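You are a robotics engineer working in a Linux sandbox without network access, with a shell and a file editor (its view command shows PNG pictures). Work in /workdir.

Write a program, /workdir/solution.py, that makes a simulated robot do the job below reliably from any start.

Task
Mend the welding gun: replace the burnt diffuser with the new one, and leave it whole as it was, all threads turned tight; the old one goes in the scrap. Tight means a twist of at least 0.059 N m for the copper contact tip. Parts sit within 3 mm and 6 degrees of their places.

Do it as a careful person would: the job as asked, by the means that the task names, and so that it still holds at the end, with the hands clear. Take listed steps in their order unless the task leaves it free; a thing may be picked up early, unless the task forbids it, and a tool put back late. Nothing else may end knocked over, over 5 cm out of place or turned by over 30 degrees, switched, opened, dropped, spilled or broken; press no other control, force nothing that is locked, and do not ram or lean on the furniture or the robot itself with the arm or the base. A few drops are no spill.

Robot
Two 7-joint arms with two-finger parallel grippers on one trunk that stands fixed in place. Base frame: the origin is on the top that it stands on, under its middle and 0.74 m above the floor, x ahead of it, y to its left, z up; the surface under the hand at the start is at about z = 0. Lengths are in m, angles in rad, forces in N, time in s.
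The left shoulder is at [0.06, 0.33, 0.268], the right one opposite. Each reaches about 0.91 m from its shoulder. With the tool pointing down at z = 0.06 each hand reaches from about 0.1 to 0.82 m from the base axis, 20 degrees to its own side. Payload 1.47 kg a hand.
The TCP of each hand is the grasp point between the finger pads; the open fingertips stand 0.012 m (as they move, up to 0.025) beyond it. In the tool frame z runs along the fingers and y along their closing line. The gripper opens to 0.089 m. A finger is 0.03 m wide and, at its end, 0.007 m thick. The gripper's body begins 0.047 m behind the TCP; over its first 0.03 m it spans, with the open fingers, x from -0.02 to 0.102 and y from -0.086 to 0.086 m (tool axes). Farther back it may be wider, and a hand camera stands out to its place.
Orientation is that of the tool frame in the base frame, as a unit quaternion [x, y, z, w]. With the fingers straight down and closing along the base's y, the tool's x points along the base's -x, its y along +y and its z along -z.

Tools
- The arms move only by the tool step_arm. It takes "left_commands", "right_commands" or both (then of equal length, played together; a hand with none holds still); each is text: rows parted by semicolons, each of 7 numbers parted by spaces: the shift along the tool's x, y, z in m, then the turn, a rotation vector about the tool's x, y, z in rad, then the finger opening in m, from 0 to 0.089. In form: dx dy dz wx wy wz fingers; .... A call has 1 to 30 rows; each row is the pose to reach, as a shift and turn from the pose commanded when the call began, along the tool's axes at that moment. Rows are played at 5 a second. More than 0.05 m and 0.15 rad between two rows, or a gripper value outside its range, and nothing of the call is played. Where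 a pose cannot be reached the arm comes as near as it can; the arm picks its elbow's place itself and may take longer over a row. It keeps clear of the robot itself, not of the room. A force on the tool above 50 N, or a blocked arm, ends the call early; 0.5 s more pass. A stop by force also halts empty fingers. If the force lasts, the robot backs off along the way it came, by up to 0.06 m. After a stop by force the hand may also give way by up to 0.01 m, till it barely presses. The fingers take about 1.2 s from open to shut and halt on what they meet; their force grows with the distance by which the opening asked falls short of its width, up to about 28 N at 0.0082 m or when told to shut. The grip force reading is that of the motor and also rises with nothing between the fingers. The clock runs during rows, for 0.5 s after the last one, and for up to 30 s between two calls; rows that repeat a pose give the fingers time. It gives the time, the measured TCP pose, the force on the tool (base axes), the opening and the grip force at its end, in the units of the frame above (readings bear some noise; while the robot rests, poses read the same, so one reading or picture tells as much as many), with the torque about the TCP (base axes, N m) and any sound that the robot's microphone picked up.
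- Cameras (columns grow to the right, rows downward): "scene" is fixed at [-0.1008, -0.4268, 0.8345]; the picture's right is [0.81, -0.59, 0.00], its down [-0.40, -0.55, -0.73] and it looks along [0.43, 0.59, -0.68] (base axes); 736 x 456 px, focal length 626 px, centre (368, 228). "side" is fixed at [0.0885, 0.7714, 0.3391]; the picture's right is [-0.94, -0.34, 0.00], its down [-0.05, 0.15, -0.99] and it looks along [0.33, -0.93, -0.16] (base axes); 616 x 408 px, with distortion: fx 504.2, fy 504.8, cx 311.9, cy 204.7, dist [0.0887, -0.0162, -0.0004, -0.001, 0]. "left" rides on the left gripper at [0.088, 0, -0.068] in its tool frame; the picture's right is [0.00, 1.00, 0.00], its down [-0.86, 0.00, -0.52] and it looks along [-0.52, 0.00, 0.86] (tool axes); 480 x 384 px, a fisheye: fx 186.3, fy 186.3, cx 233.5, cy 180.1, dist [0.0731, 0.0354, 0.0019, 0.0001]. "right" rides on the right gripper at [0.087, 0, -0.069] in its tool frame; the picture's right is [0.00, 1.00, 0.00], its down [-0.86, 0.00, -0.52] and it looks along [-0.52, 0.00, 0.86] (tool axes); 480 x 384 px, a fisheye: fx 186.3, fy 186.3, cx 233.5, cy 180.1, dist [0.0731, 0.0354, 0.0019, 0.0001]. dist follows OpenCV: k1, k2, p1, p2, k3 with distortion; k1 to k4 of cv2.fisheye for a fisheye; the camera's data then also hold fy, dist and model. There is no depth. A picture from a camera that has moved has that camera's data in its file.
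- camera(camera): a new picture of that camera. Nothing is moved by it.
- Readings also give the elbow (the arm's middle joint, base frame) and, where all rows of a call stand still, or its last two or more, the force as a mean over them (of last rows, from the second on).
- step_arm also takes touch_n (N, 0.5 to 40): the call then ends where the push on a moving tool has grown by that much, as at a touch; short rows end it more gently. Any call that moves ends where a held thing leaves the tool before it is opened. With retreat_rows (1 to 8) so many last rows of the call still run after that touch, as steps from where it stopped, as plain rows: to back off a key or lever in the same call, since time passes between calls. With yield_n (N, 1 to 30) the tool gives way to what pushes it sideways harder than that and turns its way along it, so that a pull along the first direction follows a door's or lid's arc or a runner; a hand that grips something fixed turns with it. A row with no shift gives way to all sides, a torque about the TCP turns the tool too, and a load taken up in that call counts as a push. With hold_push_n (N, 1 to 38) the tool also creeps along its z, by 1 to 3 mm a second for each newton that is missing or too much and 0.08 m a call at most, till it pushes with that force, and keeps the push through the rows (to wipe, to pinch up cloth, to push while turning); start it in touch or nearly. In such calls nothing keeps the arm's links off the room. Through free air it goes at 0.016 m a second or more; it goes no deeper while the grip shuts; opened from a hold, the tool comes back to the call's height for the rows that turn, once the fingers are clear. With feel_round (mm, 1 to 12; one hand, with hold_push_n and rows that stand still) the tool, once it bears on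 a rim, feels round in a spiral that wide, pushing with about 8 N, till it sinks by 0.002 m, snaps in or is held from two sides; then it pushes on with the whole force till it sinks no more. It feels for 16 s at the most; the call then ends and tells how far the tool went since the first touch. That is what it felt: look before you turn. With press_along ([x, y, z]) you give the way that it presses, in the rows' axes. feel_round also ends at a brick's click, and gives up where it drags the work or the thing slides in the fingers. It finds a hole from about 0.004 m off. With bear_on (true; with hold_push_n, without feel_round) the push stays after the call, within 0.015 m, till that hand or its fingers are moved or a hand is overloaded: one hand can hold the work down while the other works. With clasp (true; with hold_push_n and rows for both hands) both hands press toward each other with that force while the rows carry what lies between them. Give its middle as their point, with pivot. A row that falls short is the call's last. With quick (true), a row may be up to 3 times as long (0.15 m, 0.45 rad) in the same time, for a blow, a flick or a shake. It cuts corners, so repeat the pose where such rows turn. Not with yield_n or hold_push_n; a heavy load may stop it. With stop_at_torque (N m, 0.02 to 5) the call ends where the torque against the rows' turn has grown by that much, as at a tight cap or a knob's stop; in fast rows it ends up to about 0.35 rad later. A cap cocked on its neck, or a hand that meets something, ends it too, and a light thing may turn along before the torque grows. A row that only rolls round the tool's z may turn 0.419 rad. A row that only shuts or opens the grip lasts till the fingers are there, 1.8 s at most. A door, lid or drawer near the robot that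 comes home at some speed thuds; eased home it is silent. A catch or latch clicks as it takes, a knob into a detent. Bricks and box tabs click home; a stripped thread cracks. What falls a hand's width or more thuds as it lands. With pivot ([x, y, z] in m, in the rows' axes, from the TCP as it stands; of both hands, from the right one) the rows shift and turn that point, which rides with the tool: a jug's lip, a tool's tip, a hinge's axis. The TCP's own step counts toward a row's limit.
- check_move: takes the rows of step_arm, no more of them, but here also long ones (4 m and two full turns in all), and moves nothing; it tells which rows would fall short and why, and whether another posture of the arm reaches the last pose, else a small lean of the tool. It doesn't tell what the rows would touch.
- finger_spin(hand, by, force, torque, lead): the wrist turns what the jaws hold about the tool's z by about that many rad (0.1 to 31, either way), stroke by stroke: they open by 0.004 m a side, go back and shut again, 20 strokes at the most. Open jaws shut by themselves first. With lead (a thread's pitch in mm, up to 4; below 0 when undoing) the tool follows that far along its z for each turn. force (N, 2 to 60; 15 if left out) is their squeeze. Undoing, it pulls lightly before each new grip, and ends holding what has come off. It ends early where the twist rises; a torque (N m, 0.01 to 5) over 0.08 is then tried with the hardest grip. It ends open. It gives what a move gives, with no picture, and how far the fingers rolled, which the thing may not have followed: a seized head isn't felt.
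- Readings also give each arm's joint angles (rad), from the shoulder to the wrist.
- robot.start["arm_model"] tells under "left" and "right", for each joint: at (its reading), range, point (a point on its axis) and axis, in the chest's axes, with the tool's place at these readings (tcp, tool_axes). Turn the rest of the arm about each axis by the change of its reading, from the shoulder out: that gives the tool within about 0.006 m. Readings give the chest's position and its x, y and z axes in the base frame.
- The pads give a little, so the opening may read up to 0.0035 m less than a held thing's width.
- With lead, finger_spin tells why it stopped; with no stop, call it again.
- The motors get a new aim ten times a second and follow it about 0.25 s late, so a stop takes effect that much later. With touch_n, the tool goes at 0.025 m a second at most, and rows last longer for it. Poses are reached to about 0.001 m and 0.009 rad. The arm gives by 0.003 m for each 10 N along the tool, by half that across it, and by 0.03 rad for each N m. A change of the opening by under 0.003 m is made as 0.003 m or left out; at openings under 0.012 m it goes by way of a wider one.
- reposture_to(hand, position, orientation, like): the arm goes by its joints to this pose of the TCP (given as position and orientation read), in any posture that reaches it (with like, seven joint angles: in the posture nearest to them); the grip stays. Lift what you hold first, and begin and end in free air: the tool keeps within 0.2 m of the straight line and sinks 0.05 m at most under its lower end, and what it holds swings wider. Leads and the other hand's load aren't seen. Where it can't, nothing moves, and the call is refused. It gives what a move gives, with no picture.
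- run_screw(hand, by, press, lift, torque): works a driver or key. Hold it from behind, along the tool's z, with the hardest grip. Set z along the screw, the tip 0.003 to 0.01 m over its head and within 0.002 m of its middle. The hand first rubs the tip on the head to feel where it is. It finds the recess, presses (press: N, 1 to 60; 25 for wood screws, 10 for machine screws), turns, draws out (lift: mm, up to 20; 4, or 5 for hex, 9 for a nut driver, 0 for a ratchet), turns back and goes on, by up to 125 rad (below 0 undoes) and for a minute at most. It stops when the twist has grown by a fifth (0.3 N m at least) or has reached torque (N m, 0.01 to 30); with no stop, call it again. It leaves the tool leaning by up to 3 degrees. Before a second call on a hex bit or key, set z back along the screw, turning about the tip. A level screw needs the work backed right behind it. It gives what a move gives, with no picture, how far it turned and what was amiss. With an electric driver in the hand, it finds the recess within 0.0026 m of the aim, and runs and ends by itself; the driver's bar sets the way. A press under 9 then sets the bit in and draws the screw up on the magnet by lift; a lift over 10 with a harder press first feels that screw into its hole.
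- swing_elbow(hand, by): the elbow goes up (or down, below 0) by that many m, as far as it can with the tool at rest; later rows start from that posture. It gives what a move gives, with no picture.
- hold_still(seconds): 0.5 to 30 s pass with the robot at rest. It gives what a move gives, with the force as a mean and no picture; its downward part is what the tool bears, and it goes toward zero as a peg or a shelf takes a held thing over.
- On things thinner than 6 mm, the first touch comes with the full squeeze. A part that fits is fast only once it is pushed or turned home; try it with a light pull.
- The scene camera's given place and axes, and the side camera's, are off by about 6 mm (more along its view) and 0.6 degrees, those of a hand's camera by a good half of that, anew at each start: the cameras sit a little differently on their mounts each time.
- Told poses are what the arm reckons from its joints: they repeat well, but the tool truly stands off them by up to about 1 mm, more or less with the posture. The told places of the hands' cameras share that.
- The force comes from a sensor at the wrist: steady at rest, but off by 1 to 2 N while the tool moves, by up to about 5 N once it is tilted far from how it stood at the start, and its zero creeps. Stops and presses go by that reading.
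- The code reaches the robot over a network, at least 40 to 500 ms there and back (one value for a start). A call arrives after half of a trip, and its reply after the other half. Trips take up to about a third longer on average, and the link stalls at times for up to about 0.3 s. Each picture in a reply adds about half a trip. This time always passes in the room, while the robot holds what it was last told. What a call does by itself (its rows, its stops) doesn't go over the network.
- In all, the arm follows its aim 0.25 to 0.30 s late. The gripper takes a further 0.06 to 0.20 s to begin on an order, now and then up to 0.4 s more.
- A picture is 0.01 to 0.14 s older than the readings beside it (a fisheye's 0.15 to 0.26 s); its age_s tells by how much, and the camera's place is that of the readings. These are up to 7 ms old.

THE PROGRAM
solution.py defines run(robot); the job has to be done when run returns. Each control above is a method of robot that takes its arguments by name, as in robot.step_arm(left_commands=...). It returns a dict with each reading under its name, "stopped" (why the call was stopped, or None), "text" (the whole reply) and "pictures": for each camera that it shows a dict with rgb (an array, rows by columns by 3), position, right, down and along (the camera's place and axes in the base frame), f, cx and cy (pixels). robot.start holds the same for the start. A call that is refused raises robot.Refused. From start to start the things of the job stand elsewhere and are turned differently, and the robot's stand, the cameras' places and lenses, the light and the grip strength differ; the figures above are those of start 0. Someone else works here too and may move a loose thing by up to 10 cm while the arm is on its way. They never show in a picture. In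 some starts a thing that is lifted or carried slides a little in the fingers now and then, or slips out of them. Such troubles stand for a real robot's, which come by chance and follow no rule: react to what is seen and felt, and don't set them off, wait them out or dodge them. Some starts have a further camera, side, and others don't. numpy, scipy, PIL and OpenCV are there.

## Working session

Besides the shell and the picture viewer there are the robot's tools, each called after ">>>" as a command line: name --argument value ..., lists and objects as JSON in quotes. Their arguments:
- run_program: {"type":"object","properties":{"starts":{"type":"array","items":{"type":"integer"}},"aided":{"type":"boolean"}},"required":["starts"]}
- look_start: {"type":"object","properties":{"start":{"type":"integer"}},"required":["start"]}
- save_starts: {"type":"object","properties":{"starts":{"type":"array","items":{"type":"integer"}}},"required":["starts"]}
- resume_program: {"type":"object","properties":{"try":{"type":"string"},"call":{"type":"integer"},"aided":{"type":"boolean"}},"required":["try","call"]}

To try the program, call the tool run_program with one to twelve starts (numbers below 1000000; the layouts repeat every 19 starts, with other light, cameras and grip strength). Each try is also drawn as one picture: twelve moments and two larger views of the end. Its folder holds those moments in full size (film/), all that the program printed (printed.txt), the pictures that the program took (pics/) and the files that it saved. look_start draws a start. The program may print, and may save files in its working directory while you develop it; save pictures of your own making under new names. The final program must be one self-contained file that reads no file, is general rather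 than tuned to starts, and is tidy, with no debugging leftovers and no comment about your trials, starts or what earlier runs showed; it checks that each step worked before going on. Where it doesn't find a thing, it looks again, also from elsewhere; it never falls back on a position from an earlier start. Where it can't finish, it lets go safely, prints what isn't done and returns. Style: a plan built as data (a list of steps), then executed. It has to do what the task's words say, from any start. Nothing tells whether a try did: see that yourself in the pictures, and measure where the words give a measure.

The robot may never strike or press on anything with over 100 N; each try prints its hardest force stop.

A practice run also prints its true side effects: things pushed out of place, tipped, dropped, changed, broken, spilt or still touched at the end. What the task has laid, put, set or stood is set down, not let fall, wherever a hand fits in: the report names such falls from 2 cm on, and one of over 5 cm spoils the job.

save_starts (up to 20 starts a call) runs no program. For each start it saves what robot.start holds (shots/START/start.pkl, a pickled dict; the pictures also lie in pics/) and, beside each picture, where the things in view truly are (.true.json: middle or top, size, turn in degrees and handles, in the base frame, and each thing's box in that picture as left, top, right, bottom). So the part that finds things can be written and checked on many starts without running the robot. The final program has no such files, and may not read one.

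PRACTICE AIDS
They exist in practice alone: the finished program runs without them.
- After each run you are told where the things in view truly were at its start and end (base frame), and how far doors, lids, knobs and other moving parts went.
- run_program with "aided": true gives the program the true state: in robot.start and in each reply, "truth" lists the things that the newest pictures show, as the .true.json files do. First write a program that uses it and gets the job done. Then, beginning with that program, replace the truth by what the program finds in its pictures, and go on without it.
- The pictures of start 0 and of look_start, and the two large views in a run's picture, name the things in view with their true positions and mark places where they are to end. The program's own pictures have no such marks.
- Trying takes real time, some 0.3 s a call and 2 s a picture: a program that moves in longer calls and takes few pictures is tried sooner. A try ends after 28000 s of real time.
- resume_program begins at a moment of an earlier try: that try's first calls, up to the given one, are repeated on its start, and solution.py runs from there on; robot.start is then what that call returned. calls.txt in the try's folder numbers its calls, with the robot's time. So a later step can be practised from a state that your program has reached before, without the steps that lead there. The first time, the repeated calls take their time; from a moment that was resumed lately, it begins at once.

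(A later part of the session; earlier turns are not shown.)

>>> run_program --starts '[77,78,82,85,86,87,88,89]' --aided true

```text
start 77: the program ran to its end; ended at 2417 s after 1728 calls; force stops 0; side effects: none; picture: runs/040_start77/film.png
truly, at the start (base frame, m): new diffuser middle [0.086, -0.052, 0.01], turned 109.0 degrees; copper contact tip middle [0.225, 0.0, 0.146], turned -90.0 degrees; gas nozzle middle [0.225, 0.0, 0.134], turned -90.0 degrees; scrap top [0.11, 0.102, 0.004], turned -88.0 degrees; leaflet middle [0.526, -0.012, 0.133], turned -84.0 degrees; tip rest middle [0.33, -0.15, 0.009], turned -90.0 degrees; scrap tray middle [0.11, 0.102, 0.013], turned -88.0 degrees
truly, at the end (base frame, m): new diffuser middle [0.225, 0.0, 0.124], turned 14.0 degrees; copper contact tip middle [0.324, -0.152, 0.038], turned -98.0 degrees; gas nozzle middle [0.291, 0.08, 0.036], turned -6.0 degrees; burnt diffuser middle [0.108, 0.101, 0.014], turned -75.0 degrees; scrap top [0.11, 0.102, 0.004], turned -88.0 degrees; welding wire carton middle [0.59, -0.46, 0.03], turned -94.0 degrees; tip dip tin middle [0.61, 0.4, 0.028], turned -78.0 degrees; tip rest middle [0.33, -0.15, 0.009], turned -90.0 degrees
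While trying to unscrew the contact tip and stand it in its rest: the contact tip slipped out of the fingers.
While trying to lift the burnt diffuser off and put it in the scrap: the burnt diffuser slipped out of the fingers.
While trying to slip the new diffuser on: the new diffuser slipped out of the fingers.
While trying to screw the contact tip in tight: the contact tip does not stay put.
While trying to screw the contact tip in tight: the contact tip does not stay put.
While trying to screw the contact tip in tight: the contact tip does not stay put.
While trying to screw the contact tip in tight: the contact tip does not stay put.
While trying to screw the contact tip in tight: the contact tip does not stay put.
While trying to screw the contact tip in tight: the contact tip does not stay put.
While trying to screw the contact tip in tight: the contact tip does not stay put.
While trying to screw the contact tip in tight: the contact tip does not stay put.
Not done: screw the contact tip in tight; push the gas nozzle home; draw the hands clear.

start 78: the program ran to its end; ended at 1034 s after 651 calls; force stops 0; side effects: diffuser burnt was dropped, not set down; picture: runs/040_start78/film.png
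truly, at the start (base frame, m): new diffuser middle [0.091, 0.117, 0.01], turned -92.0 degrees; copper contact tip middle [0.275, 0.0, 0.146], turned -90.0 degrees; gas nozzle middle [0.275, 0.0, 0.134], turned -90.0 degrees; scrap top [0.315, 0.167, 0.004], turned 89.0 degrees; leaflet middle [0.568, -0.077, 0.133], turned -102.0 degrees; tip rest middle [0.38, -0.15, 0.009], turned -90.0 degrees; scrap tray middle [0.315, 0.167, 0.013], turned 89.0 degrees
truly, at the end (base frame, m): new diffuser middle [0.275, 0.0, 0.124], turned -91.0 degrees; copper contact tip middle [0.275, 0.0, 0.146], turned -150.0 degrees; gas nozzle middle [0.275, 0.0, 0.134], turned -87.0 degrees; burnt diffuser middle [0.307, 0.17, 0.014], turned -88.0 degrees; scrap top [0.315, 0.167, 0.004], turned 89.0 degrees; scrap tray middle [0.315, 0.167, 0.013], turned 89.0 degrees; tip rest middle [0.381, -0.15, 0.009], turned -92.0 degrees
While trying to unscrew the contact tip and stand it in its rest: the contact tip slipped out of the fingers.
While trying to unscrew the contact tip and stand it in its rest: the hand cannot get at the tip rest.
While trying to unscrew the contact tip and stand it in its rest: the hand cannot get at the tip rest.
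While trying to lift the burnt diffuser off and put it in the scrap: the burnt diffuser slipped out of the fingers.
While trying to slip the new diffuser on: the new diffuser slipped out of the fingers.
While trying to slip the new diffuser on: the new diffuser is not on the gun.
The gun is mended.

start 82: the program ran to its end; ended at 1396 s after 816 calls; force stops 0; side effects: none; picture: runs/040_start82/film.png
truly, at the start (base frame, m): new diffuser middle [0.421, -0.037, 0.01], turned -26.0 degrees; copper contact tip middle [0.275, -0.05, 0.146], turned -90.0 degrees; gas nozzle middle [0.275, -0.05, 0.134], turned -90.0 degrees; scrap top [0.218, 0.147, 0.004], turned 173.0 degrees; tip rest middle [0.38, -0.2, 0.009], turned -90.0 degrees; leaflet middle [0.573, -0.038, 0.133], turned -97.0 degrees; scrap tray middle [0.218, 0.147, 0.013], turned 173.0 degrees
truly, at the end (base frame, m): new diffuser middle [0.275, -0.049, 0.124], turned -90.0 degrees; gas nozzle middle [0.275, -0.05, 0.134], turned -132.0 degrees; burnt diffuser middle [0.219, 0.145, 0.013], turned -30.0 degrees; scrap top [0.218, 0.147, 0.004], turned 173.0 degrees; tip rest middle [0.38, -0.2, 0.009], turned -90.0 degrees
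While trying to pull the gas nozzle off and stand it aside: the gas nozzle slipped out of the fingers.
While trying to unscrew the contact tip and stand it in its rest: the contact tip slipped out of the fingers.
While trying to lift the burnt diffuser off and put it in the scrap: the burnt diffuser slipped out of the fingers.
While trying to lift the burnt diffuser off and put it in the scrap: the burnt diffuser is not on the gun.
While trying to slip the new diffuser on: the new diffuser slipped out of the fingers.
While trying to screw the contact tip in tight: the contact tip does not go in.
While trying to screw the contact tip in tight: the contact tip does not go in.
The gun is mended.

start 85: the program ran to its end; ended at 571 s after 368 calls; force stops 0; side effects: none; picture: runs/040_start85/film.png
truly, at the start (base frame, m): new diffuser middle [0.164, 0.067, 0.01], turned -38.0 degrees; copper contact tip middle [0.225, 0.0, 0.146], turned -90.0 degrees; gas nozzle middle [0.225, 0.0, 0.134], turned -90.0 degrees; scrap top [0.235, 0.25, 0.004], turned -90.0 degrees; leaflet middle [0.548, -0.075, 0.133], turned -78.0 degrees; tip rest middle [0.33, -0.15, 0.009], turned -90.0 degrees; scrap tray middle [0.235, 0.25, 0.013], turned -90.0 degrees
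truly, at the end (base frame, m): new diffuser middle [0.163, 0.067, 0.01], turned -38.0 degrees; copper contact tip middle [0.225, 0.0, 0.15], turned 82.0 degrees; gas nozzle middle [0.289, 0.081, 0.036], turned -165.0 degrees; burnt diffuser middle [0.225, 0.0, 0.124], turned -90.0 degrees; tip rest middle [0.33, -0.15, 0.009], turned -90.0 degrees; scrap tray middle [0.235, 0.251, 0.013], turned -90.0 degrees; leaflet middle [0.548, -0.075, 0.133], turned -78.0 degrees; welding wire carton middle [0.59, -0.46, 0.03], turned -94.0 degrees
While trying to pull the gas nozzle off and stand it aside: the gas nozzle slipped out of the fingers.
While trying to unscrew the contact tip and stand it in its rest: the left hand did not get where it was sent.
While trying to unscrew the contact tip and stand it in its rest: the contact tip slipped out of the fingers.
While trying to unscrew the contact tip and stand it in its rest: the left hand did not get where it was sent.
While trying to unscrew the contact tip and stand it in its rest: the left hand did not get where it was sent.
While trying to unscrew the contact tip and stand it in its rest: the left hand did not get where it was sent.
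While trying to unscrew the contact tip and stand it in its rest: the left hand did not get where it was sent.
While trying to unscrew the contact tip and stand it in its rest: the left hand did not get where it was sent.
While trying to unscrew the contact tip and stand it in its rest: the left hand did not get where it was sent.
While trying to put things down safely: the left hand did not get where it was sent.
While trying to put things down safely: the left hand did not get where it was sent.
While trying to put things down safely: the left hand did not get where it was sent.
While trying to put things down safely: the left hand did not get where it was sent.
While trying to put things down safely: the left hand did not get where it was sent.
While trying to put things down safely: the left hand did not get where it was sent.
While trying to put things down safely: the left hand did not get where it was sent.
While trying to put things down safely: the left hand did not get where it was sent.
Not done: unscrew the contact tip and stand it in its rest; lift the burnt diffuser off and put it in the scrap; slip the new diffuser on; screw the contact tip in tight; push the gas nozzle home; draw the hands clear.

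start 86: the program ran to its end; ended at 1762 s after 1099 calls; force stops 0; side effects: diffuser burnt was dropped, not set down; picture: runs/040_start86/film.png
truly, at the start (base frame, m): new diffuser middle [0.147, -0.032, 0.01], turned -146.0 degrees; copper contact tip middle [0.275, 0.0, 0.146], turned -90.0 degrees; gas nozzle middle [0.275, 0.0, 0.134], turned -90.0 degrees; scrap top [0.207, 0.131, 0.004], turned 69.0 degrees; leaflet middle [0.573, -0.094, 0.133], turned -74.0 degrees; tip rest middle [0.38, -0.15, 0.009], turned -90.0 degrees; scrap tray middle [0.207, 0.131, 0.013], turned 69.0 degrees
truly, at the end (base frame, m): new diffuser middle [0.147, -0.032, 0.01], turned -146.0 degrees; copper contact tip middle [0.336, -0.092, 0.02], turned 90.0 degrees; gas nozzle middle [0.35, 0.24, 0.036], turned -106.0 degrees; burnt diffuser middle [0.529, -0.402, 0.009], turned 102.0 degrees; scrap top [0.207, 0.131, 0.004], turned 69.0 degrees; tip rest middle [0.38, -0.15, 0.009], turned -90.0 degrees
While trying to pull the gas nozzle off and stand it aside: the gas nozzle slipped out of the fingers.
While trying to pull the gas nozzle off and stand it aside: the gas nozzle slipped out of the fingers.
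While trying to unscrew the contact tip and stand it in its rest: the contact tip slipped out of the fingers.
While trying to lift the burnt diffuser off and put it in the scrap: the burnt diffuser slipped out of the fingers.
While trying to lift the burnt diffuser off and put it in the scrap: the burnt diffuser is not on the gun.
While trying to lift the burnt diffuser off and put it in the scrap: neither hand can get at the burnt diffuser.
While trying to lift the burnt diffuser off and put it in the scrap: neither hand can get at the burnt diffuser.
While trying to lift the burnt diffuser off and put it in the scrap: neither hand can get at the burnt diffuser.
While trying to lift the burnt diffuser off and put it in the scrap: the burnt diffuser is not to be seen.
While trying to lift the burnt diffuser off and put it in the scrap: neither hand can get at the burnt diffuser.
While trying to lift the burnt diffuser off and put it in the scrap: neither hand can get at the burnt diffuser.
Not done: lift the burnt diffuser off and put it in the scrap; slip the new diffuser on; screw the contact tip in tight; push the gas nozzle home; draw the hands clear.

start 87: the program ran to its end; ended at 2075 s after 1183 calls; force stops 0; side effects: none; picture: runs/040_start87/film.png
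truly, at the start (base frame, m): new diffuser middle [0.202, -0.024, 0.01], turned 72.0 degrees; gas nozzle middle [0.275, -0.05, 0.134], turned -90.0 degrees; scrap top [0.285, 0.2, 0.004], turned -90.0 degrees; tip rest middle [0.38, -0.2, 0.009], turned -90.0 degrees; leaflet middle [0.594, -0.113, 0.133], turned -99.0 degrees; scrap tray middle [0.285, 0.2, 0.013], turned -90.0 degrees
truly, at the end (base frame, m): new diffuser middle [0.275, -0.05, 0.124], turned -100.0 degrees; gas nozzle middle [0.275, -0.05, 0.134], turned 146.0 degrees; burnt diffuser middle [0.289, 0.207, 0.013], turned -90.0 degrees; scrap top [0.285, 0.2, 0.004], turned -90.0 degrees; tip rest middle [0.382, -0.201, 0.009], turned -91.0 degrees; scrap tray middle [0.285, 0.2, 0.013], turned -90.0 degrees
While trying to unscrew the contact tip and stand it in its rest: the contact tip slipped out of the fingers.
While trying to lift the burnt diffuser off and put it in the scrap: the burnt diffuser slipped out of the fingers.
While trying to lift the burnt diffuser off and put it in the scrap: the burnt diffuser is not on the gun.
While trying to slip the new diffuser on: the new diffuser slipped out of the fingers.
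While trying to slip the new diffuser on: the new diffuser is not on the gun.
While trying to screw the contact tip in tight: the contact tip does not come tight.
While trying to screw the contact tip in tight: the contact tip is not on the gun.
While trying to push the gas nozzle home: the gas nozzle slipped out of the fingers.
The gun is mended.

start 88: the program ran to its end; ended at 1391 s after 874 calls; force stops 0; side effects: diffuser burnt was dropped, not set down; picture: runs/040_start88/film.png
truly, at the start (base frame, m): new diffuser middle [0.05, 0.18, 0.01], turned -100.0 degrees; copper contact tip middle [0.225, 0.05, 0.146], turned -90.0 degrees; gas nozzle middle [0.225, 0.05, 0.134], turned -90.0 degrees; scrap top [0.312, 0.12, 0.004], turned -143.0 degrees; tip dip tin middle [0.61, 0.45, 0.028], turned -78.0 degrees; leaflet middle [0.554, 0.007, 0.133], turned -95.0 degrees
truly, at the end (base frame, m): new diffuser middle [0.225, 0.05, 0.124], turned 44.0 degrees; gas nozzle middle [0.225, 0.05, 0.134], turned -65.0 degrees; burnt diffuser middle [0.325, 0.111, 0.013], turned -103.0 degrees; scrap top [0.312, 0.12, 0.004], turned -143.0 degrees; welding wire carton middle [0.59, -0.41, 0.03], turned -94.0 degrees; tip dip tin middle [0.61, 0.45, 0.028], turned -78.0 degrees
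While trying to pull the gas nozzle off and stand it aside: the gas nozzle slipped out of the fingers.
While trying to pull the gas nozzle off and stand it aside: the gas nozzle slipped out of the fingers.
While trying to unscrew the contact tip and stand it in its rest: the contact tip slipped out of the fingers.
While trying to unscrew the contact tip and stand it in its rest: the hand cannot get at the tip rest.
While trying to unscrew the contact tip and stand it in its rest: the hand cannot get at the tip rest.
While trying to lift the burnt diffuser off and put it in the scrap: the burnt diffuser slipped out of the fingers.
While trying to slip the new diffuser on: the new diffuser slipped out of the fingers.
The gun is mended.

start 89: the program ran to its end; ended at 635 s after 372 calls; force stops 0; side effects: none; picture: runs/040_start89/film.png
truly, at the start (base frame, m): new diffuser middle [0.222, -0.118, 0.01], turned -120.0 degrees; copper contact tip middle [0.275, -0.15, 0.146], turned -90.0 degrees; gas nozzle middle [0.275, -0.15, 0.134], turned -90.0 degrees; scrap top [0.337, -0.033, 0.004], turned -155.0 degrees; scrap tray middle [0.337, -0.033, 0.013], turned -155.0 degrees; leaflet middle [0.544, -0.139, 0.133], turned -89.0 degrees; tip rest middle [0.38, -0.3, 0.009], turned -90.0 degrees; welding wire carton middle [0.64, -0.61, 0.03], turned -94.0 degrees
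truly, at the end (base frame, m): new diffuser middle [0.222, -0.118, 0.01], turned -120.0 degrees; copper contact tip middle [0.382, 0.05, 0.007], turned -115.0 degrees; gas nozzle middle [0.15, -0.041, 0.036], turned -77.0 degrees; burnt diffuser middle [0.275, -0.149, 0.124], turned -85.0 degrees; scrap top [0.337, -0.033, 0.004], turned -155.0 degrees; tip rest middle [0.38, -0.3, 0.009], turned -90.0 degrees; leaflet middle [0.544, -0.139, 0.133], turned -89.0 degrees
While trying to pull the gas nozzle off and stand it aside: the gas nozzle slipped out of the fingers.
While trying to unscrew the contact tip and stand it in its rest: the contact tip slipped out of the fingers.
While trying to unscrew the contact tip and stand it in its rest: the contact tip found no ground.
While trying to unscrew the contact tip and stand it in its rest: the contact tip found no ground.
While trying to unscrew the contact tip and stand it in its rest: the contact tip found no ground.
While trying to unscrew the contact tip and stand it in its rest: the contact tip found no ground.
While trying to unscrew the contact tip and stand it in its rest: the contact tip found no ground.
While trying to unscrew the contact tip and stand it in its rest: the contact tip found no ground.
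While trying to unscrew the contact tip and stand it in its rest: the contact tip found no ground.
While trying to put things down safely: the contact tip found no ground.
While trying to put things down safely: the contact tip found no ground.
While trying to put things down safely: the contact tip slipped out of the fingers.
Not done: unscrew the contact tip and stand it in its rest; lift the burnt diffuser off and put it in the scrap; slip the new diffuser on; screw the contact tip in tight; push the gas nozzle home; draw the hands clear.
```

```bash
cd /workdir; python3 dev/sumry.py 040 o | cut -c1-900; F='no reach|reposture|agreed|candidate|STEP|dip tin|carton|strain|0.11 ?\]\), '; echo == 85; grep -v -E "$F" runs/040_start85/log.txt | grep -B14 -A26 -m1 'did not get' | sed 's/np.float64//g' | cut -c1-220
```

```text
77(L1) 169.1 169.4 LOST c |noz st8 |tip !! [contact tip slip] LOST c o.51 o.83 !! [burnt diffuser slip] 134.1 |old |dif !! [new diffuser slip] LOST c |dif f0 s0.5/-0 134.1 LOST c o.4 o.53 c o.55 o.83 o.99 o.99 o.98 o.99 o.99 o.99 o.98 o.99 o.99 o.99 o.99 o.99 o.99 o.98 o.99 o.99 o.98 o.99 o.98 o.99 o.99 o.99 o.99 o.99 o.99 o.99 [contact tip does not stay put] [contact tip does not stay put] [contact tip does not stay put] [contact tip does not stay put] [contact tip does not stay put] [contact tip does not stay put] [contact tip does not stay put] [contact tip does not stay put]
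78(L2) 169.4 169.4 LOST c |noz st8 |tip !! [contact tip slip] LOST c o.89 o.44 LYING NOPOSE0 NOPOSE0 |tip LOST c o.87 o.32 LYING L55 |tip NOPOSE0 [hand cannot get at tip rest] |tip NOPOSE0 [hand cannot get at tip rest] |tip L-42 |old !! [burnt diffuser slip] LOST c o.99 o.0 |dif !! [new diffuser slip] 134.4 [new diffuser is not on gun] LOST c |dif f0 s0.0/-0 134.0 |tip f0 s2.5/1 T4.17/0.24 166.1 !! |noz f0 170.7 170.2
82(L6) 169.3 169.9 LOST c !! [gas nozzle slip] 180.1 |noz |tip !! [contact tip slip] LOST c o.62 o.88 !! [burnt diffuser slip] 134.4 [burnt diffuser is not on gun] LOST c o.96 o.66 LYING |old LOST c o.99 o.79 !! [new diffuser slip] LOST c LOST c |dif s0.5/0 134.1 |tip f0 f25 f-25 f5 f-5 [contact tip does not go in] |tip f0 f25 f-25 f5 f-5 [contact tip does not go in] |tip |tip s0.2/0 T4.30/0.01 T4.30/0.01 T4.30/0.00 T4.31/0.01 T4.31/0.02 T4.31/0.01 T4.57/0.00 T4.57/0.13 T4.58/0.31 165.7 |noz 171.3 170.2
85(L9) 170.8 169.9 LOST c |noz !! [gas nozzle slip] LOST c o.81 LYING NOPOSE0 NOPOSE0 L32 |noz L32 LOST c o.88 LYING L55 |noz L-35 st7 [left hand did not get where it was sent] |tip [contact tip slip] [left hand did not get where it was sent] [left hand did not get where it was sent] [left hand did not get where it was sent] [left hand did not get where it was sent] [left hand did not get where it was sent] [left hand did not get where it was sent] [left hand did not get where it was sent] [left hand did not get where it was sent] [left hand did not get where it was sent] [left hand did not get where it was sent] [left hand did not get where it was sent] [left hand did not get where it was sent] [left hand did not get where it was sent] [left hand did not get where it was sent]
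86(L10) 169.6 168.7 LOST c |noz !! [gas nozzle slip] LOST c o.87 LYING L55 |noz L-35 [gas nozzle slip] LOST c o.88 LYING L-35 |noz L55 |tip !! [contact tip slip] LOST c o.59 o.92 |old !! [burnt diffuser slip] 134.2 [burnt diffuser is not on gun] LOST c o.5 o.56 c o.6 o.54 c o.42 o.52 LYING NOPOSE0 NOPOSE0 [neither hand can get at burnt diffuser] LOST c o.45 o.51 c o.4 o.45 c o.39 o.4 c o.77 o.82 NOPOSE0 NOPOSE0 [neither hand can get at burnt diffuser] LOST c o.7 o.75 c o.41 o.22 c o.48 o.54 c NOPOSE66 NOPOSE0 NOPOSE0 NOPOSE0 [neither hand can get at burnt diffuser] LOST c o.43 o.35 c o.5 o.68 c o.13 o.18 c o.11 o.13 L54 LOST c o.19 o.21 c o.33 o.32 c o.14 o.14 c o.41 o.29 [burnt diffuser is not to be seen] LOST c o.55 o.55 c o.61 o.66 c o.24 o.29 c o.56 o.54 NOPOSE0 NOPOSE0 [neither hand can get at burnt diffuser] LOST c o.36 o.29 c o.15 o.12 c o.19 o.2 c o.72 o.53 LYING NOPOSE0 NOPOSE0 
87(L11) 170.1 170.0 LOST c |noz st8 |tip !! [contact tip slip] LOST c o.89 o.51 LYING NOPOSE0 NOPOSE0 |tip LOST c o.84 o.58 LYING NOPOSE1 L-35 |tip L62 s0.4/-1 |old !! [burnt diffuser slip] 134.3 [burnt diffuser is not on gun] LOST c o.84 o.54 LYING |old LOST c o.93 o.77 LOST c |dif !! [new diffuser slip] 134.2 [new diffuser is not on gun] LOST c o.95 LYING L-35 |dif L55 |dif f0 s1.1/1 134.1 |tip f0 f25 f-25 f5 s10.8/7 [contact tip does not come tight] [contact tip is not on gun] LOST c o.88 o.44 LYING NOPOSE2 L55 |tip L-42 f0 f25 s3.8/-0 LOST c o.89 o.53 LYING L-35 |tip L62 s0.1/1 |tip f0 s0.7/0 T4.30/0.27 165.8 |noz !! [gas nozzle slip] LOST c o.61 c NOPOSE0 NOPOSE0 L-32 LOST c o.58 c o.91 LYING NOPOSE0 NOPOSE0 L54 |noz L54 LOST c o.58 c o.94 LYING L55 |noz L-35 |noz 170.4 169.9
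88(L12) 169.3 169.5 LOST c |noz [gas nozzle slip] LOST c o.85 LYING L55 |noz !! [gas nozzle slip] LOST c o.88 LYING L55 |noz L-35 |tip !! [contact tip slip] LOST c o.9 o.59 LYING NOPOSE0 NOPOSE0 L-32 |tip L-32 LOST c o.91 o.49 LYING L-35 |tip NOPOSE0 [hand cannot get at tip rest] |tip NOPOSE0 [hand cannot get at tip rest] |tip L62 |old !! [burnt diffuser slip] LOST c o.93 o.8 NOPOSE84 L-17 |dif L-17 !! [new diffuser slip] LOST c |dif f0 s0.7/0 134.1 |tip s0.8/-0 T4.30/0.00 T4.30/0.01 T4.30/0.02 T4.31/0.00 T4.31/0.02 T4.31/0.01 T4.56/0.22 165.8 |noz 171.0 169.8
89(L13) 169.3 169.4 LOST c !! [gas nozzle slip] 181.6 |noz st8 |tip !! [contact tip slip] LOST c o.71 o.51 LYING NOPOSE0 NOPOSE0 L32 |tip L32 [contact tip found no ground] |tip L32 [contact tip found no ground] |tip L32 [contact tip found no ground] |tip L32 [contact tip found no ground] |tip L32 [contact tip found no ground] |tip L32 [contact tip found no ground] |tip L32 [contact tip found no ground] L32 [contact tip found no ground] L32 [contact tip found no ground] [contact tip slip]
== 85
left_position: [0.2242, 0.0004, 0.1741]
left_orientation: [0.997, -0.073, 0.0, -0.005]
left_force: [2.4, 3.2, -18.8]
left_moment: [0.02, -0.06, -0.02]
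left_grip_width: 0.01
left_grasp_force: 27.8
left_joint angles: [-0.991, -1.121, 1.386, 2.053, -2.063, -1.515, 3.063]
left_elbow: [-0.039, 0.0848, 0.404]
right_position: [0.3305, -0.4199, 0.3597]
right_orientation: [0.613, 0.79, -0.002, -0.002]
right_force: [-0.4, 0.7, -0.6]
right_moment: [-0.11, -0.06, -0.02]
right_grip_width: 0.0888
rig [-0.991, -1.121, 1.386, 2.053, -2.063, -1.515, 3.063]
TROUBLE the left hand did not get where it was sent
bring contact tip HELD None t 555.3
    left 556.7 [0.2259 0.0002 0.2378] 0.0 [0.3 0.1 0. ] None stopped in row 3 (left hand): the held thing left the tool; the comman
TROUBLE the contact tip slipped out of the fingers
bring contact tip ON_GUN None t 558.2
t: 559.0
left_position: [0.2264, 0.0014, 0.2427]
left_orientation: [0.997, -0.078, 0.0, 0.007]
left_force: [0.1, 0.2, 0.3]
left_moment: [-0.02, 0.03, -0.02]
left_grip_width: 0.0168
left_grasp_force: 0.1
left_joint angles: [-1.019, -1.093, 1.251, 1.946, -2.119, -1.66, 3.06]
left_elbow: [-0.0297, 0.0892, 0.418]
left hand out of reach, approached as far as the arm can: row 1 (row 1: joint 6, 7 at its end (1 is at the shoulder); short by 0.027 m and 0.017 rad)
right_position: [0.3305, -0.4199, 0.359 [-1.019, -1.093, 1.251, 1.946, -2.119, -1.66, 3.06]
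TROUBLE the left hand did not get where it was sent
bring contact tip ON_GUN None t 559.0
t: 559.9
left_position: [0.2272, 0.0025, 0.2463]
left_orientation: [0.997, -0.082, 0.001, 0.007]
left_force: [0.2, 0.0, 0.0]
left_moment: [0.01, 0.04, -0.02]
left_grip_width: 0.0168
left_grasp_force: 0.1
left_joint angles: [-1.021, -1.086, 1.246, 1.941, -2.126, -1.663, 3.051]
left_elbow: [-0.0289, 0.09, 0.42]
```

```bash
cd /workdir; F='no reach|agreed|candidate|STEP|dip tin|carton|strain|bore|0.11 ?\]\), '; echo == 89; grep -v -E "$F" runs/040_start89/log.txt | grep -B14 -A4 -m1 'no ground' | sed 's/np.float64//g' | cut -c1-200; grep -n '' runs/040_start89/calls.txt | sed -n '330,345p' | cut -c1-200;  echo == 85; grep -v -E "$F" runs/040_start85/log.txt | grep -B42 -m1 'did not get' | head -28 | sed 's/np.float64//g' | cut -c1-200; echo == 82;  grep -v -E "$F" runs/040_start82/log.txt | grep -A16 'SABOTAGE contact' | sed 's/np.float64//g' | cut -c1-200; grep -v -E "$F" runs/040_start82/log.txt | sed -n '/bring contact tip STANDING.* t 9/,$p' | head -30 | sed 's/np.float64//g' | cut -c1-150
```

```text
== 89
    right 469.2 [ 0.3777 -0.2999  0.2706] 0.0 [ 0.2  0.6 -0.1] thud 
TROUBLE the contact tip slipped out of the fingers
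bring contact tip LOST None t 471.0
         TRUE copper contact tip [0.438, -0.32, 0.01] 112 -76.0
   reposture [0.651, -0.85, -0.572, 2.199, -0.421, 1.695, -1.627]
      outline contact tip True [ 0.4386 -0.3208  0.007 ] [-0.9764  0.1795 -0.1197] 0.71
      outline contact tip False [ 0.452  -0.3254  0.02  ] [0. 0. 1.] 0.51
bring contact tip LYING [ 0.4581 -0.3244  0.0094] t 522.2
   pose right 0 None None
   pose left 0 None None
   pose right 14 (array([ 0.4265, -0.3186,  0.0312]), (2.9597932657906436), 0.55, (0.028), (-0.5299731607300534)) 0.006632430688999258
   width contact tip 0.0144
bring contact tip HELD None t 538.5
   pose right 11 (array([0.1781, 0.0632, 0.0312]), (2.8797932657906435), 0.55, 0.0314, (-1.996)) 0.02883319756519309
TROUBLE the contact tip found no ground
bring contact tip HELD None t 549.3
   pose right 11 (array([0.1781, 0.0632, 0.0312]), (2.8797932657906435), 0.55, 0.0314, (-1.999732032541964)) 0.02883319756519309
TROUBLE the contact tip found no ground
bring contact tip HELD None t 558.1
330:330 552.9 s step_arm
331:331 554.8 s step_arm
332:332 558.1 s step_arm
333:333 561.2 s step_arm
334:334 561.4 s check_move
335:335 562.3 s step_arm
336:336 565.1 s step_arm
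337:337 568.4 s step_arm
338:338 571.5 s step_arm
339:339 571.7 s check_move
340:340 572.6 s step_arm
341:341 575.3 s step_arm
342:342 578.5 s step_arm
343:343 581.5 s step_arm
344:344 581.7 s check_move
345:345 582.7 s step_arm
== 85
    left 387.9 [0.2948 0.0641 0.0333] 0.0252 [ 0.1  0.3 -0.8] None stopped in row 26 (left hand): the force on the tool changed by as muc
bring gas nozzle LOST None t 390.9
   reposture [0.812, -0.932, -0.63, 2.185, -0.497, 1.761, -1.52]
         TRUE new diffuser [0.163, 0.067, 0.01] 0 -38.0
         TRUE gas nozzle [0.292, 0.081, 0.013] 90 15.0
   reposture [-0.433, -0.967, 0.803, 2.288, 0.634, 1.627, 0.138]
   reposture [1.408, -1.34, -0.654, 2.117, -0.775, 2.143, -1.073]
   reposture [-0.037, -0.578, 0.724, 2.304, 0.386, 1.306, 0.497]
      outline gas nozzle True [0.2929 0.0811 0.013 ] [-0.2346  0.9721  0.    ] 0.88
bring gas nozzle LYING [0.3013 0.0461 0.013 ] t 447.8
   pose left 2 (array([0.2887, 0.0987, 0.0286]), (1.8075957145940462), (0.9599310885968813), 0.041999999999999996, (-0.6250052834590731)) 0.006368452528490306
   width gas nozzle 0.0252
bring gas nozzle HELD None t 462.9
   pose left 14 (array([0.2765, 0.0878, 0.0541]), (5.759586531581287), (-0.6108652381980153), 0.0422, (-0.44588146762852254)) 0.01786216450719938
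    left 483.0 [0.2771 0.0882 0.0561] 0.0252 [-0.4  0.2  0.9] None stopped in row 26 (left hand): the force on the tool changed by as muc
         TRUE gas nozzle [0.289, 0.081, 0.036] 0 -165.0
   stands gas nozzle [0.29 0.08 0.  ] [0.2913 0.0798 0.    ]
bring gas nozzle STANDING [0.2913 0.0798 0.    ] t 487.6
bring contact tip HOME None t 487.6
   width contact tip 0.014
   width contact tip 0.014
   width contact tip 0.0144
   width contact tip 0.0144
   width contact tip 0.0144
   width contact tip 0.0144
   width contact tip 0.0144
   strokes 7
t: 555.3
== 82
SABOTAGE contact tip [ 0.3789 -0.199   0.27  ] [ 0.38  -0.174  0.27 ] 1 7
    right 449.9 [ 0.3802 -0.1742  0.2704] 0.0 [ 0.  -0.1 -0.1] thud 
TROUBLE the contact tip slipped out of the fingers
bring contact tip LOST None t 451.3
         TRUE copper contact tip [0.377, -0.187, 0.038] 0 59.0
   reposture [0.726, -0.89, -0.599, 2.196, -0.459, 1.726, -1.578]
   reposture [-0.401, -0.995, 0.661, 2.391, 0.543, 1.625, 0.03]
   reposture [0.508, -0.799, -0.51, 2.213, -0.351, 1.653, -1.716]
      outline contact tip True [ 0.3771 -0.2018  0.025 ] [ 0.2039 -0.9717 -0.1197] 0.62
      outline contact tip False [ 0.3777 -0.1871  0.03  ] [0. 0. 1.] 0.88
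bring contact tip STANDING [ 0.3777 -0.1871  0.01  ] t 504.2
bring burnt diffuser HOME None t 504.2
   reposture [-0.421, -0.59, 0.667, 2.332, 0.365, 1.309, 0.059]
   width burnt diffuser 0.0186
SABOTAGE burnt diffuser [ 0.2753 -0.049   0.1429] [ 0.2753 -0.049   0.18  ] 3 4
    right 520.6 [ 0.2753 -0.0497  0.1805] 0.0 [ 0.1 -0.2 -0.5] thud 
TROUBLE the burnt diffuser slipped out of the fingers
```

```bash
cd /workdir; cat dev/probe.py; cat > solution.py <<'E'
def run(robot):
    print(robot.start['text'][-1100:])
E
```

```text
def run(robot):
    s=robot.start
    print(s.get('text','')[:0], {k:s.get(k) for k in ('t','left_position','left_force','left_grip_width','right_position','right_force','right_grip_width','stopped','heard')})
    seen={}
    for c in ('left','right','scene'):
        r=robot.camera(camera=c)
        for t in r.get('truth',[]):
            if t['name'] in ('new diffuser','gas nozzle','copper contact tip','burnt diffuser'): seen[t['name']]=(t.get('centre'),t.get('tilt'))
    print(seen)
```

>>> resume_program --try "040_start89" --call 337

```text
start 89: the program ran to its end; ended at 568 s after 0 calls; force stops 0; side effects: contact tip is still touched; picture: runs/041_start89/film.png
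truly, at the start (base frame, m): new diffuser middle [0.222, -0.118, 0.01], turned -120.0 degrees; copper contact tip middle [0.275, -0.15, 0.146], turned -90.0 degrees; gas nozzle middle [0.275, -0.15, 0.134], turned -90.0 degrees; scrap top [0.337, -0.033, 0.004], turned -155.0 degrees; scrap tray middle [0.337, -0.033, 0.013], turned -155.0 degrees; leaflet middle [0.544, -0.139, 0.133], turned -89.0 degrees; tip rest middle [0.38, -0.3, 0.009], turned -90.0 degrees; welding wire carton middle [0.64, -0.61, 0.03], turned -94.0 degrees
truly, at the end (base frame, m): new diffuser middle [0.222, -0.118, 0.01], turned -120.0 degrees; copper contact tip middle [0.188, 0.06, 0.024], turned -77.0 degrees; gas nozzle middle [0.15, -0.041, 0.036], turned -77.0 degrees; burnt diffuser middle [0.275, -0.149, 0.124], turned -85.0 degrees; scrap top [0.337, -0.033, 0.004], turned -155.0 degrees; scrap tray middle [0.337, -0.033, 0.013], turned -155.0 degrees; leaflet middle [0.544, -0.139, 0.133], turned -89.0 degrees; tip rest middle [0.38, -0.3, 0.009], turned -90.0 degrees
t: 568.4
left_position: [0.3305, 0.4199, 0.3594]
left_orientation: [-0.613, 0.79, -0.001, -0.003]
left_force: [-0.3, 0.5, 0.1]
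left_moment: [-0.07, -0.03, 0.02]
left_grip_width: 0.0885
left_grasp_force: 0.1
left_joint angles: [0.567, -0.812, -0.536, 2.204, -0.377, 1.669, -1.681]
left_elbow: [-0.0789, 0.45, 0.502]
right_position: [0.1781, 0.0631, 0.0446]
right_orientation: [0.954, -0.126, 0.269, 0.036]
right_force: [-0.3, 0.3, 0.5]
right_moment: [0.04, 0.04, -0.05]
right_grip_width: 0.0144
right_grasp_force: 27.7
right_joint angles: [-0.199, -1.368, 1.726, 2.325, 1.025, 1.018, 1.105]
right_elbow: [-0.213, -0.2221, 0.319]
right hand out of reach, approached as far as the arm can: row 13 (row 13: the arm would meet the robot's body; short by 0.005 m and 0.0 rad)
right joints allow a turn about the tool's z of: [0.0, 0.0]
chest position: [0.0002, 0.0002, 0.2681]
chest axes: [[1.0, 0.0, 0.0], [0.0, 1.0, 0.0], [0.0, 0.0, 1.0]]
```

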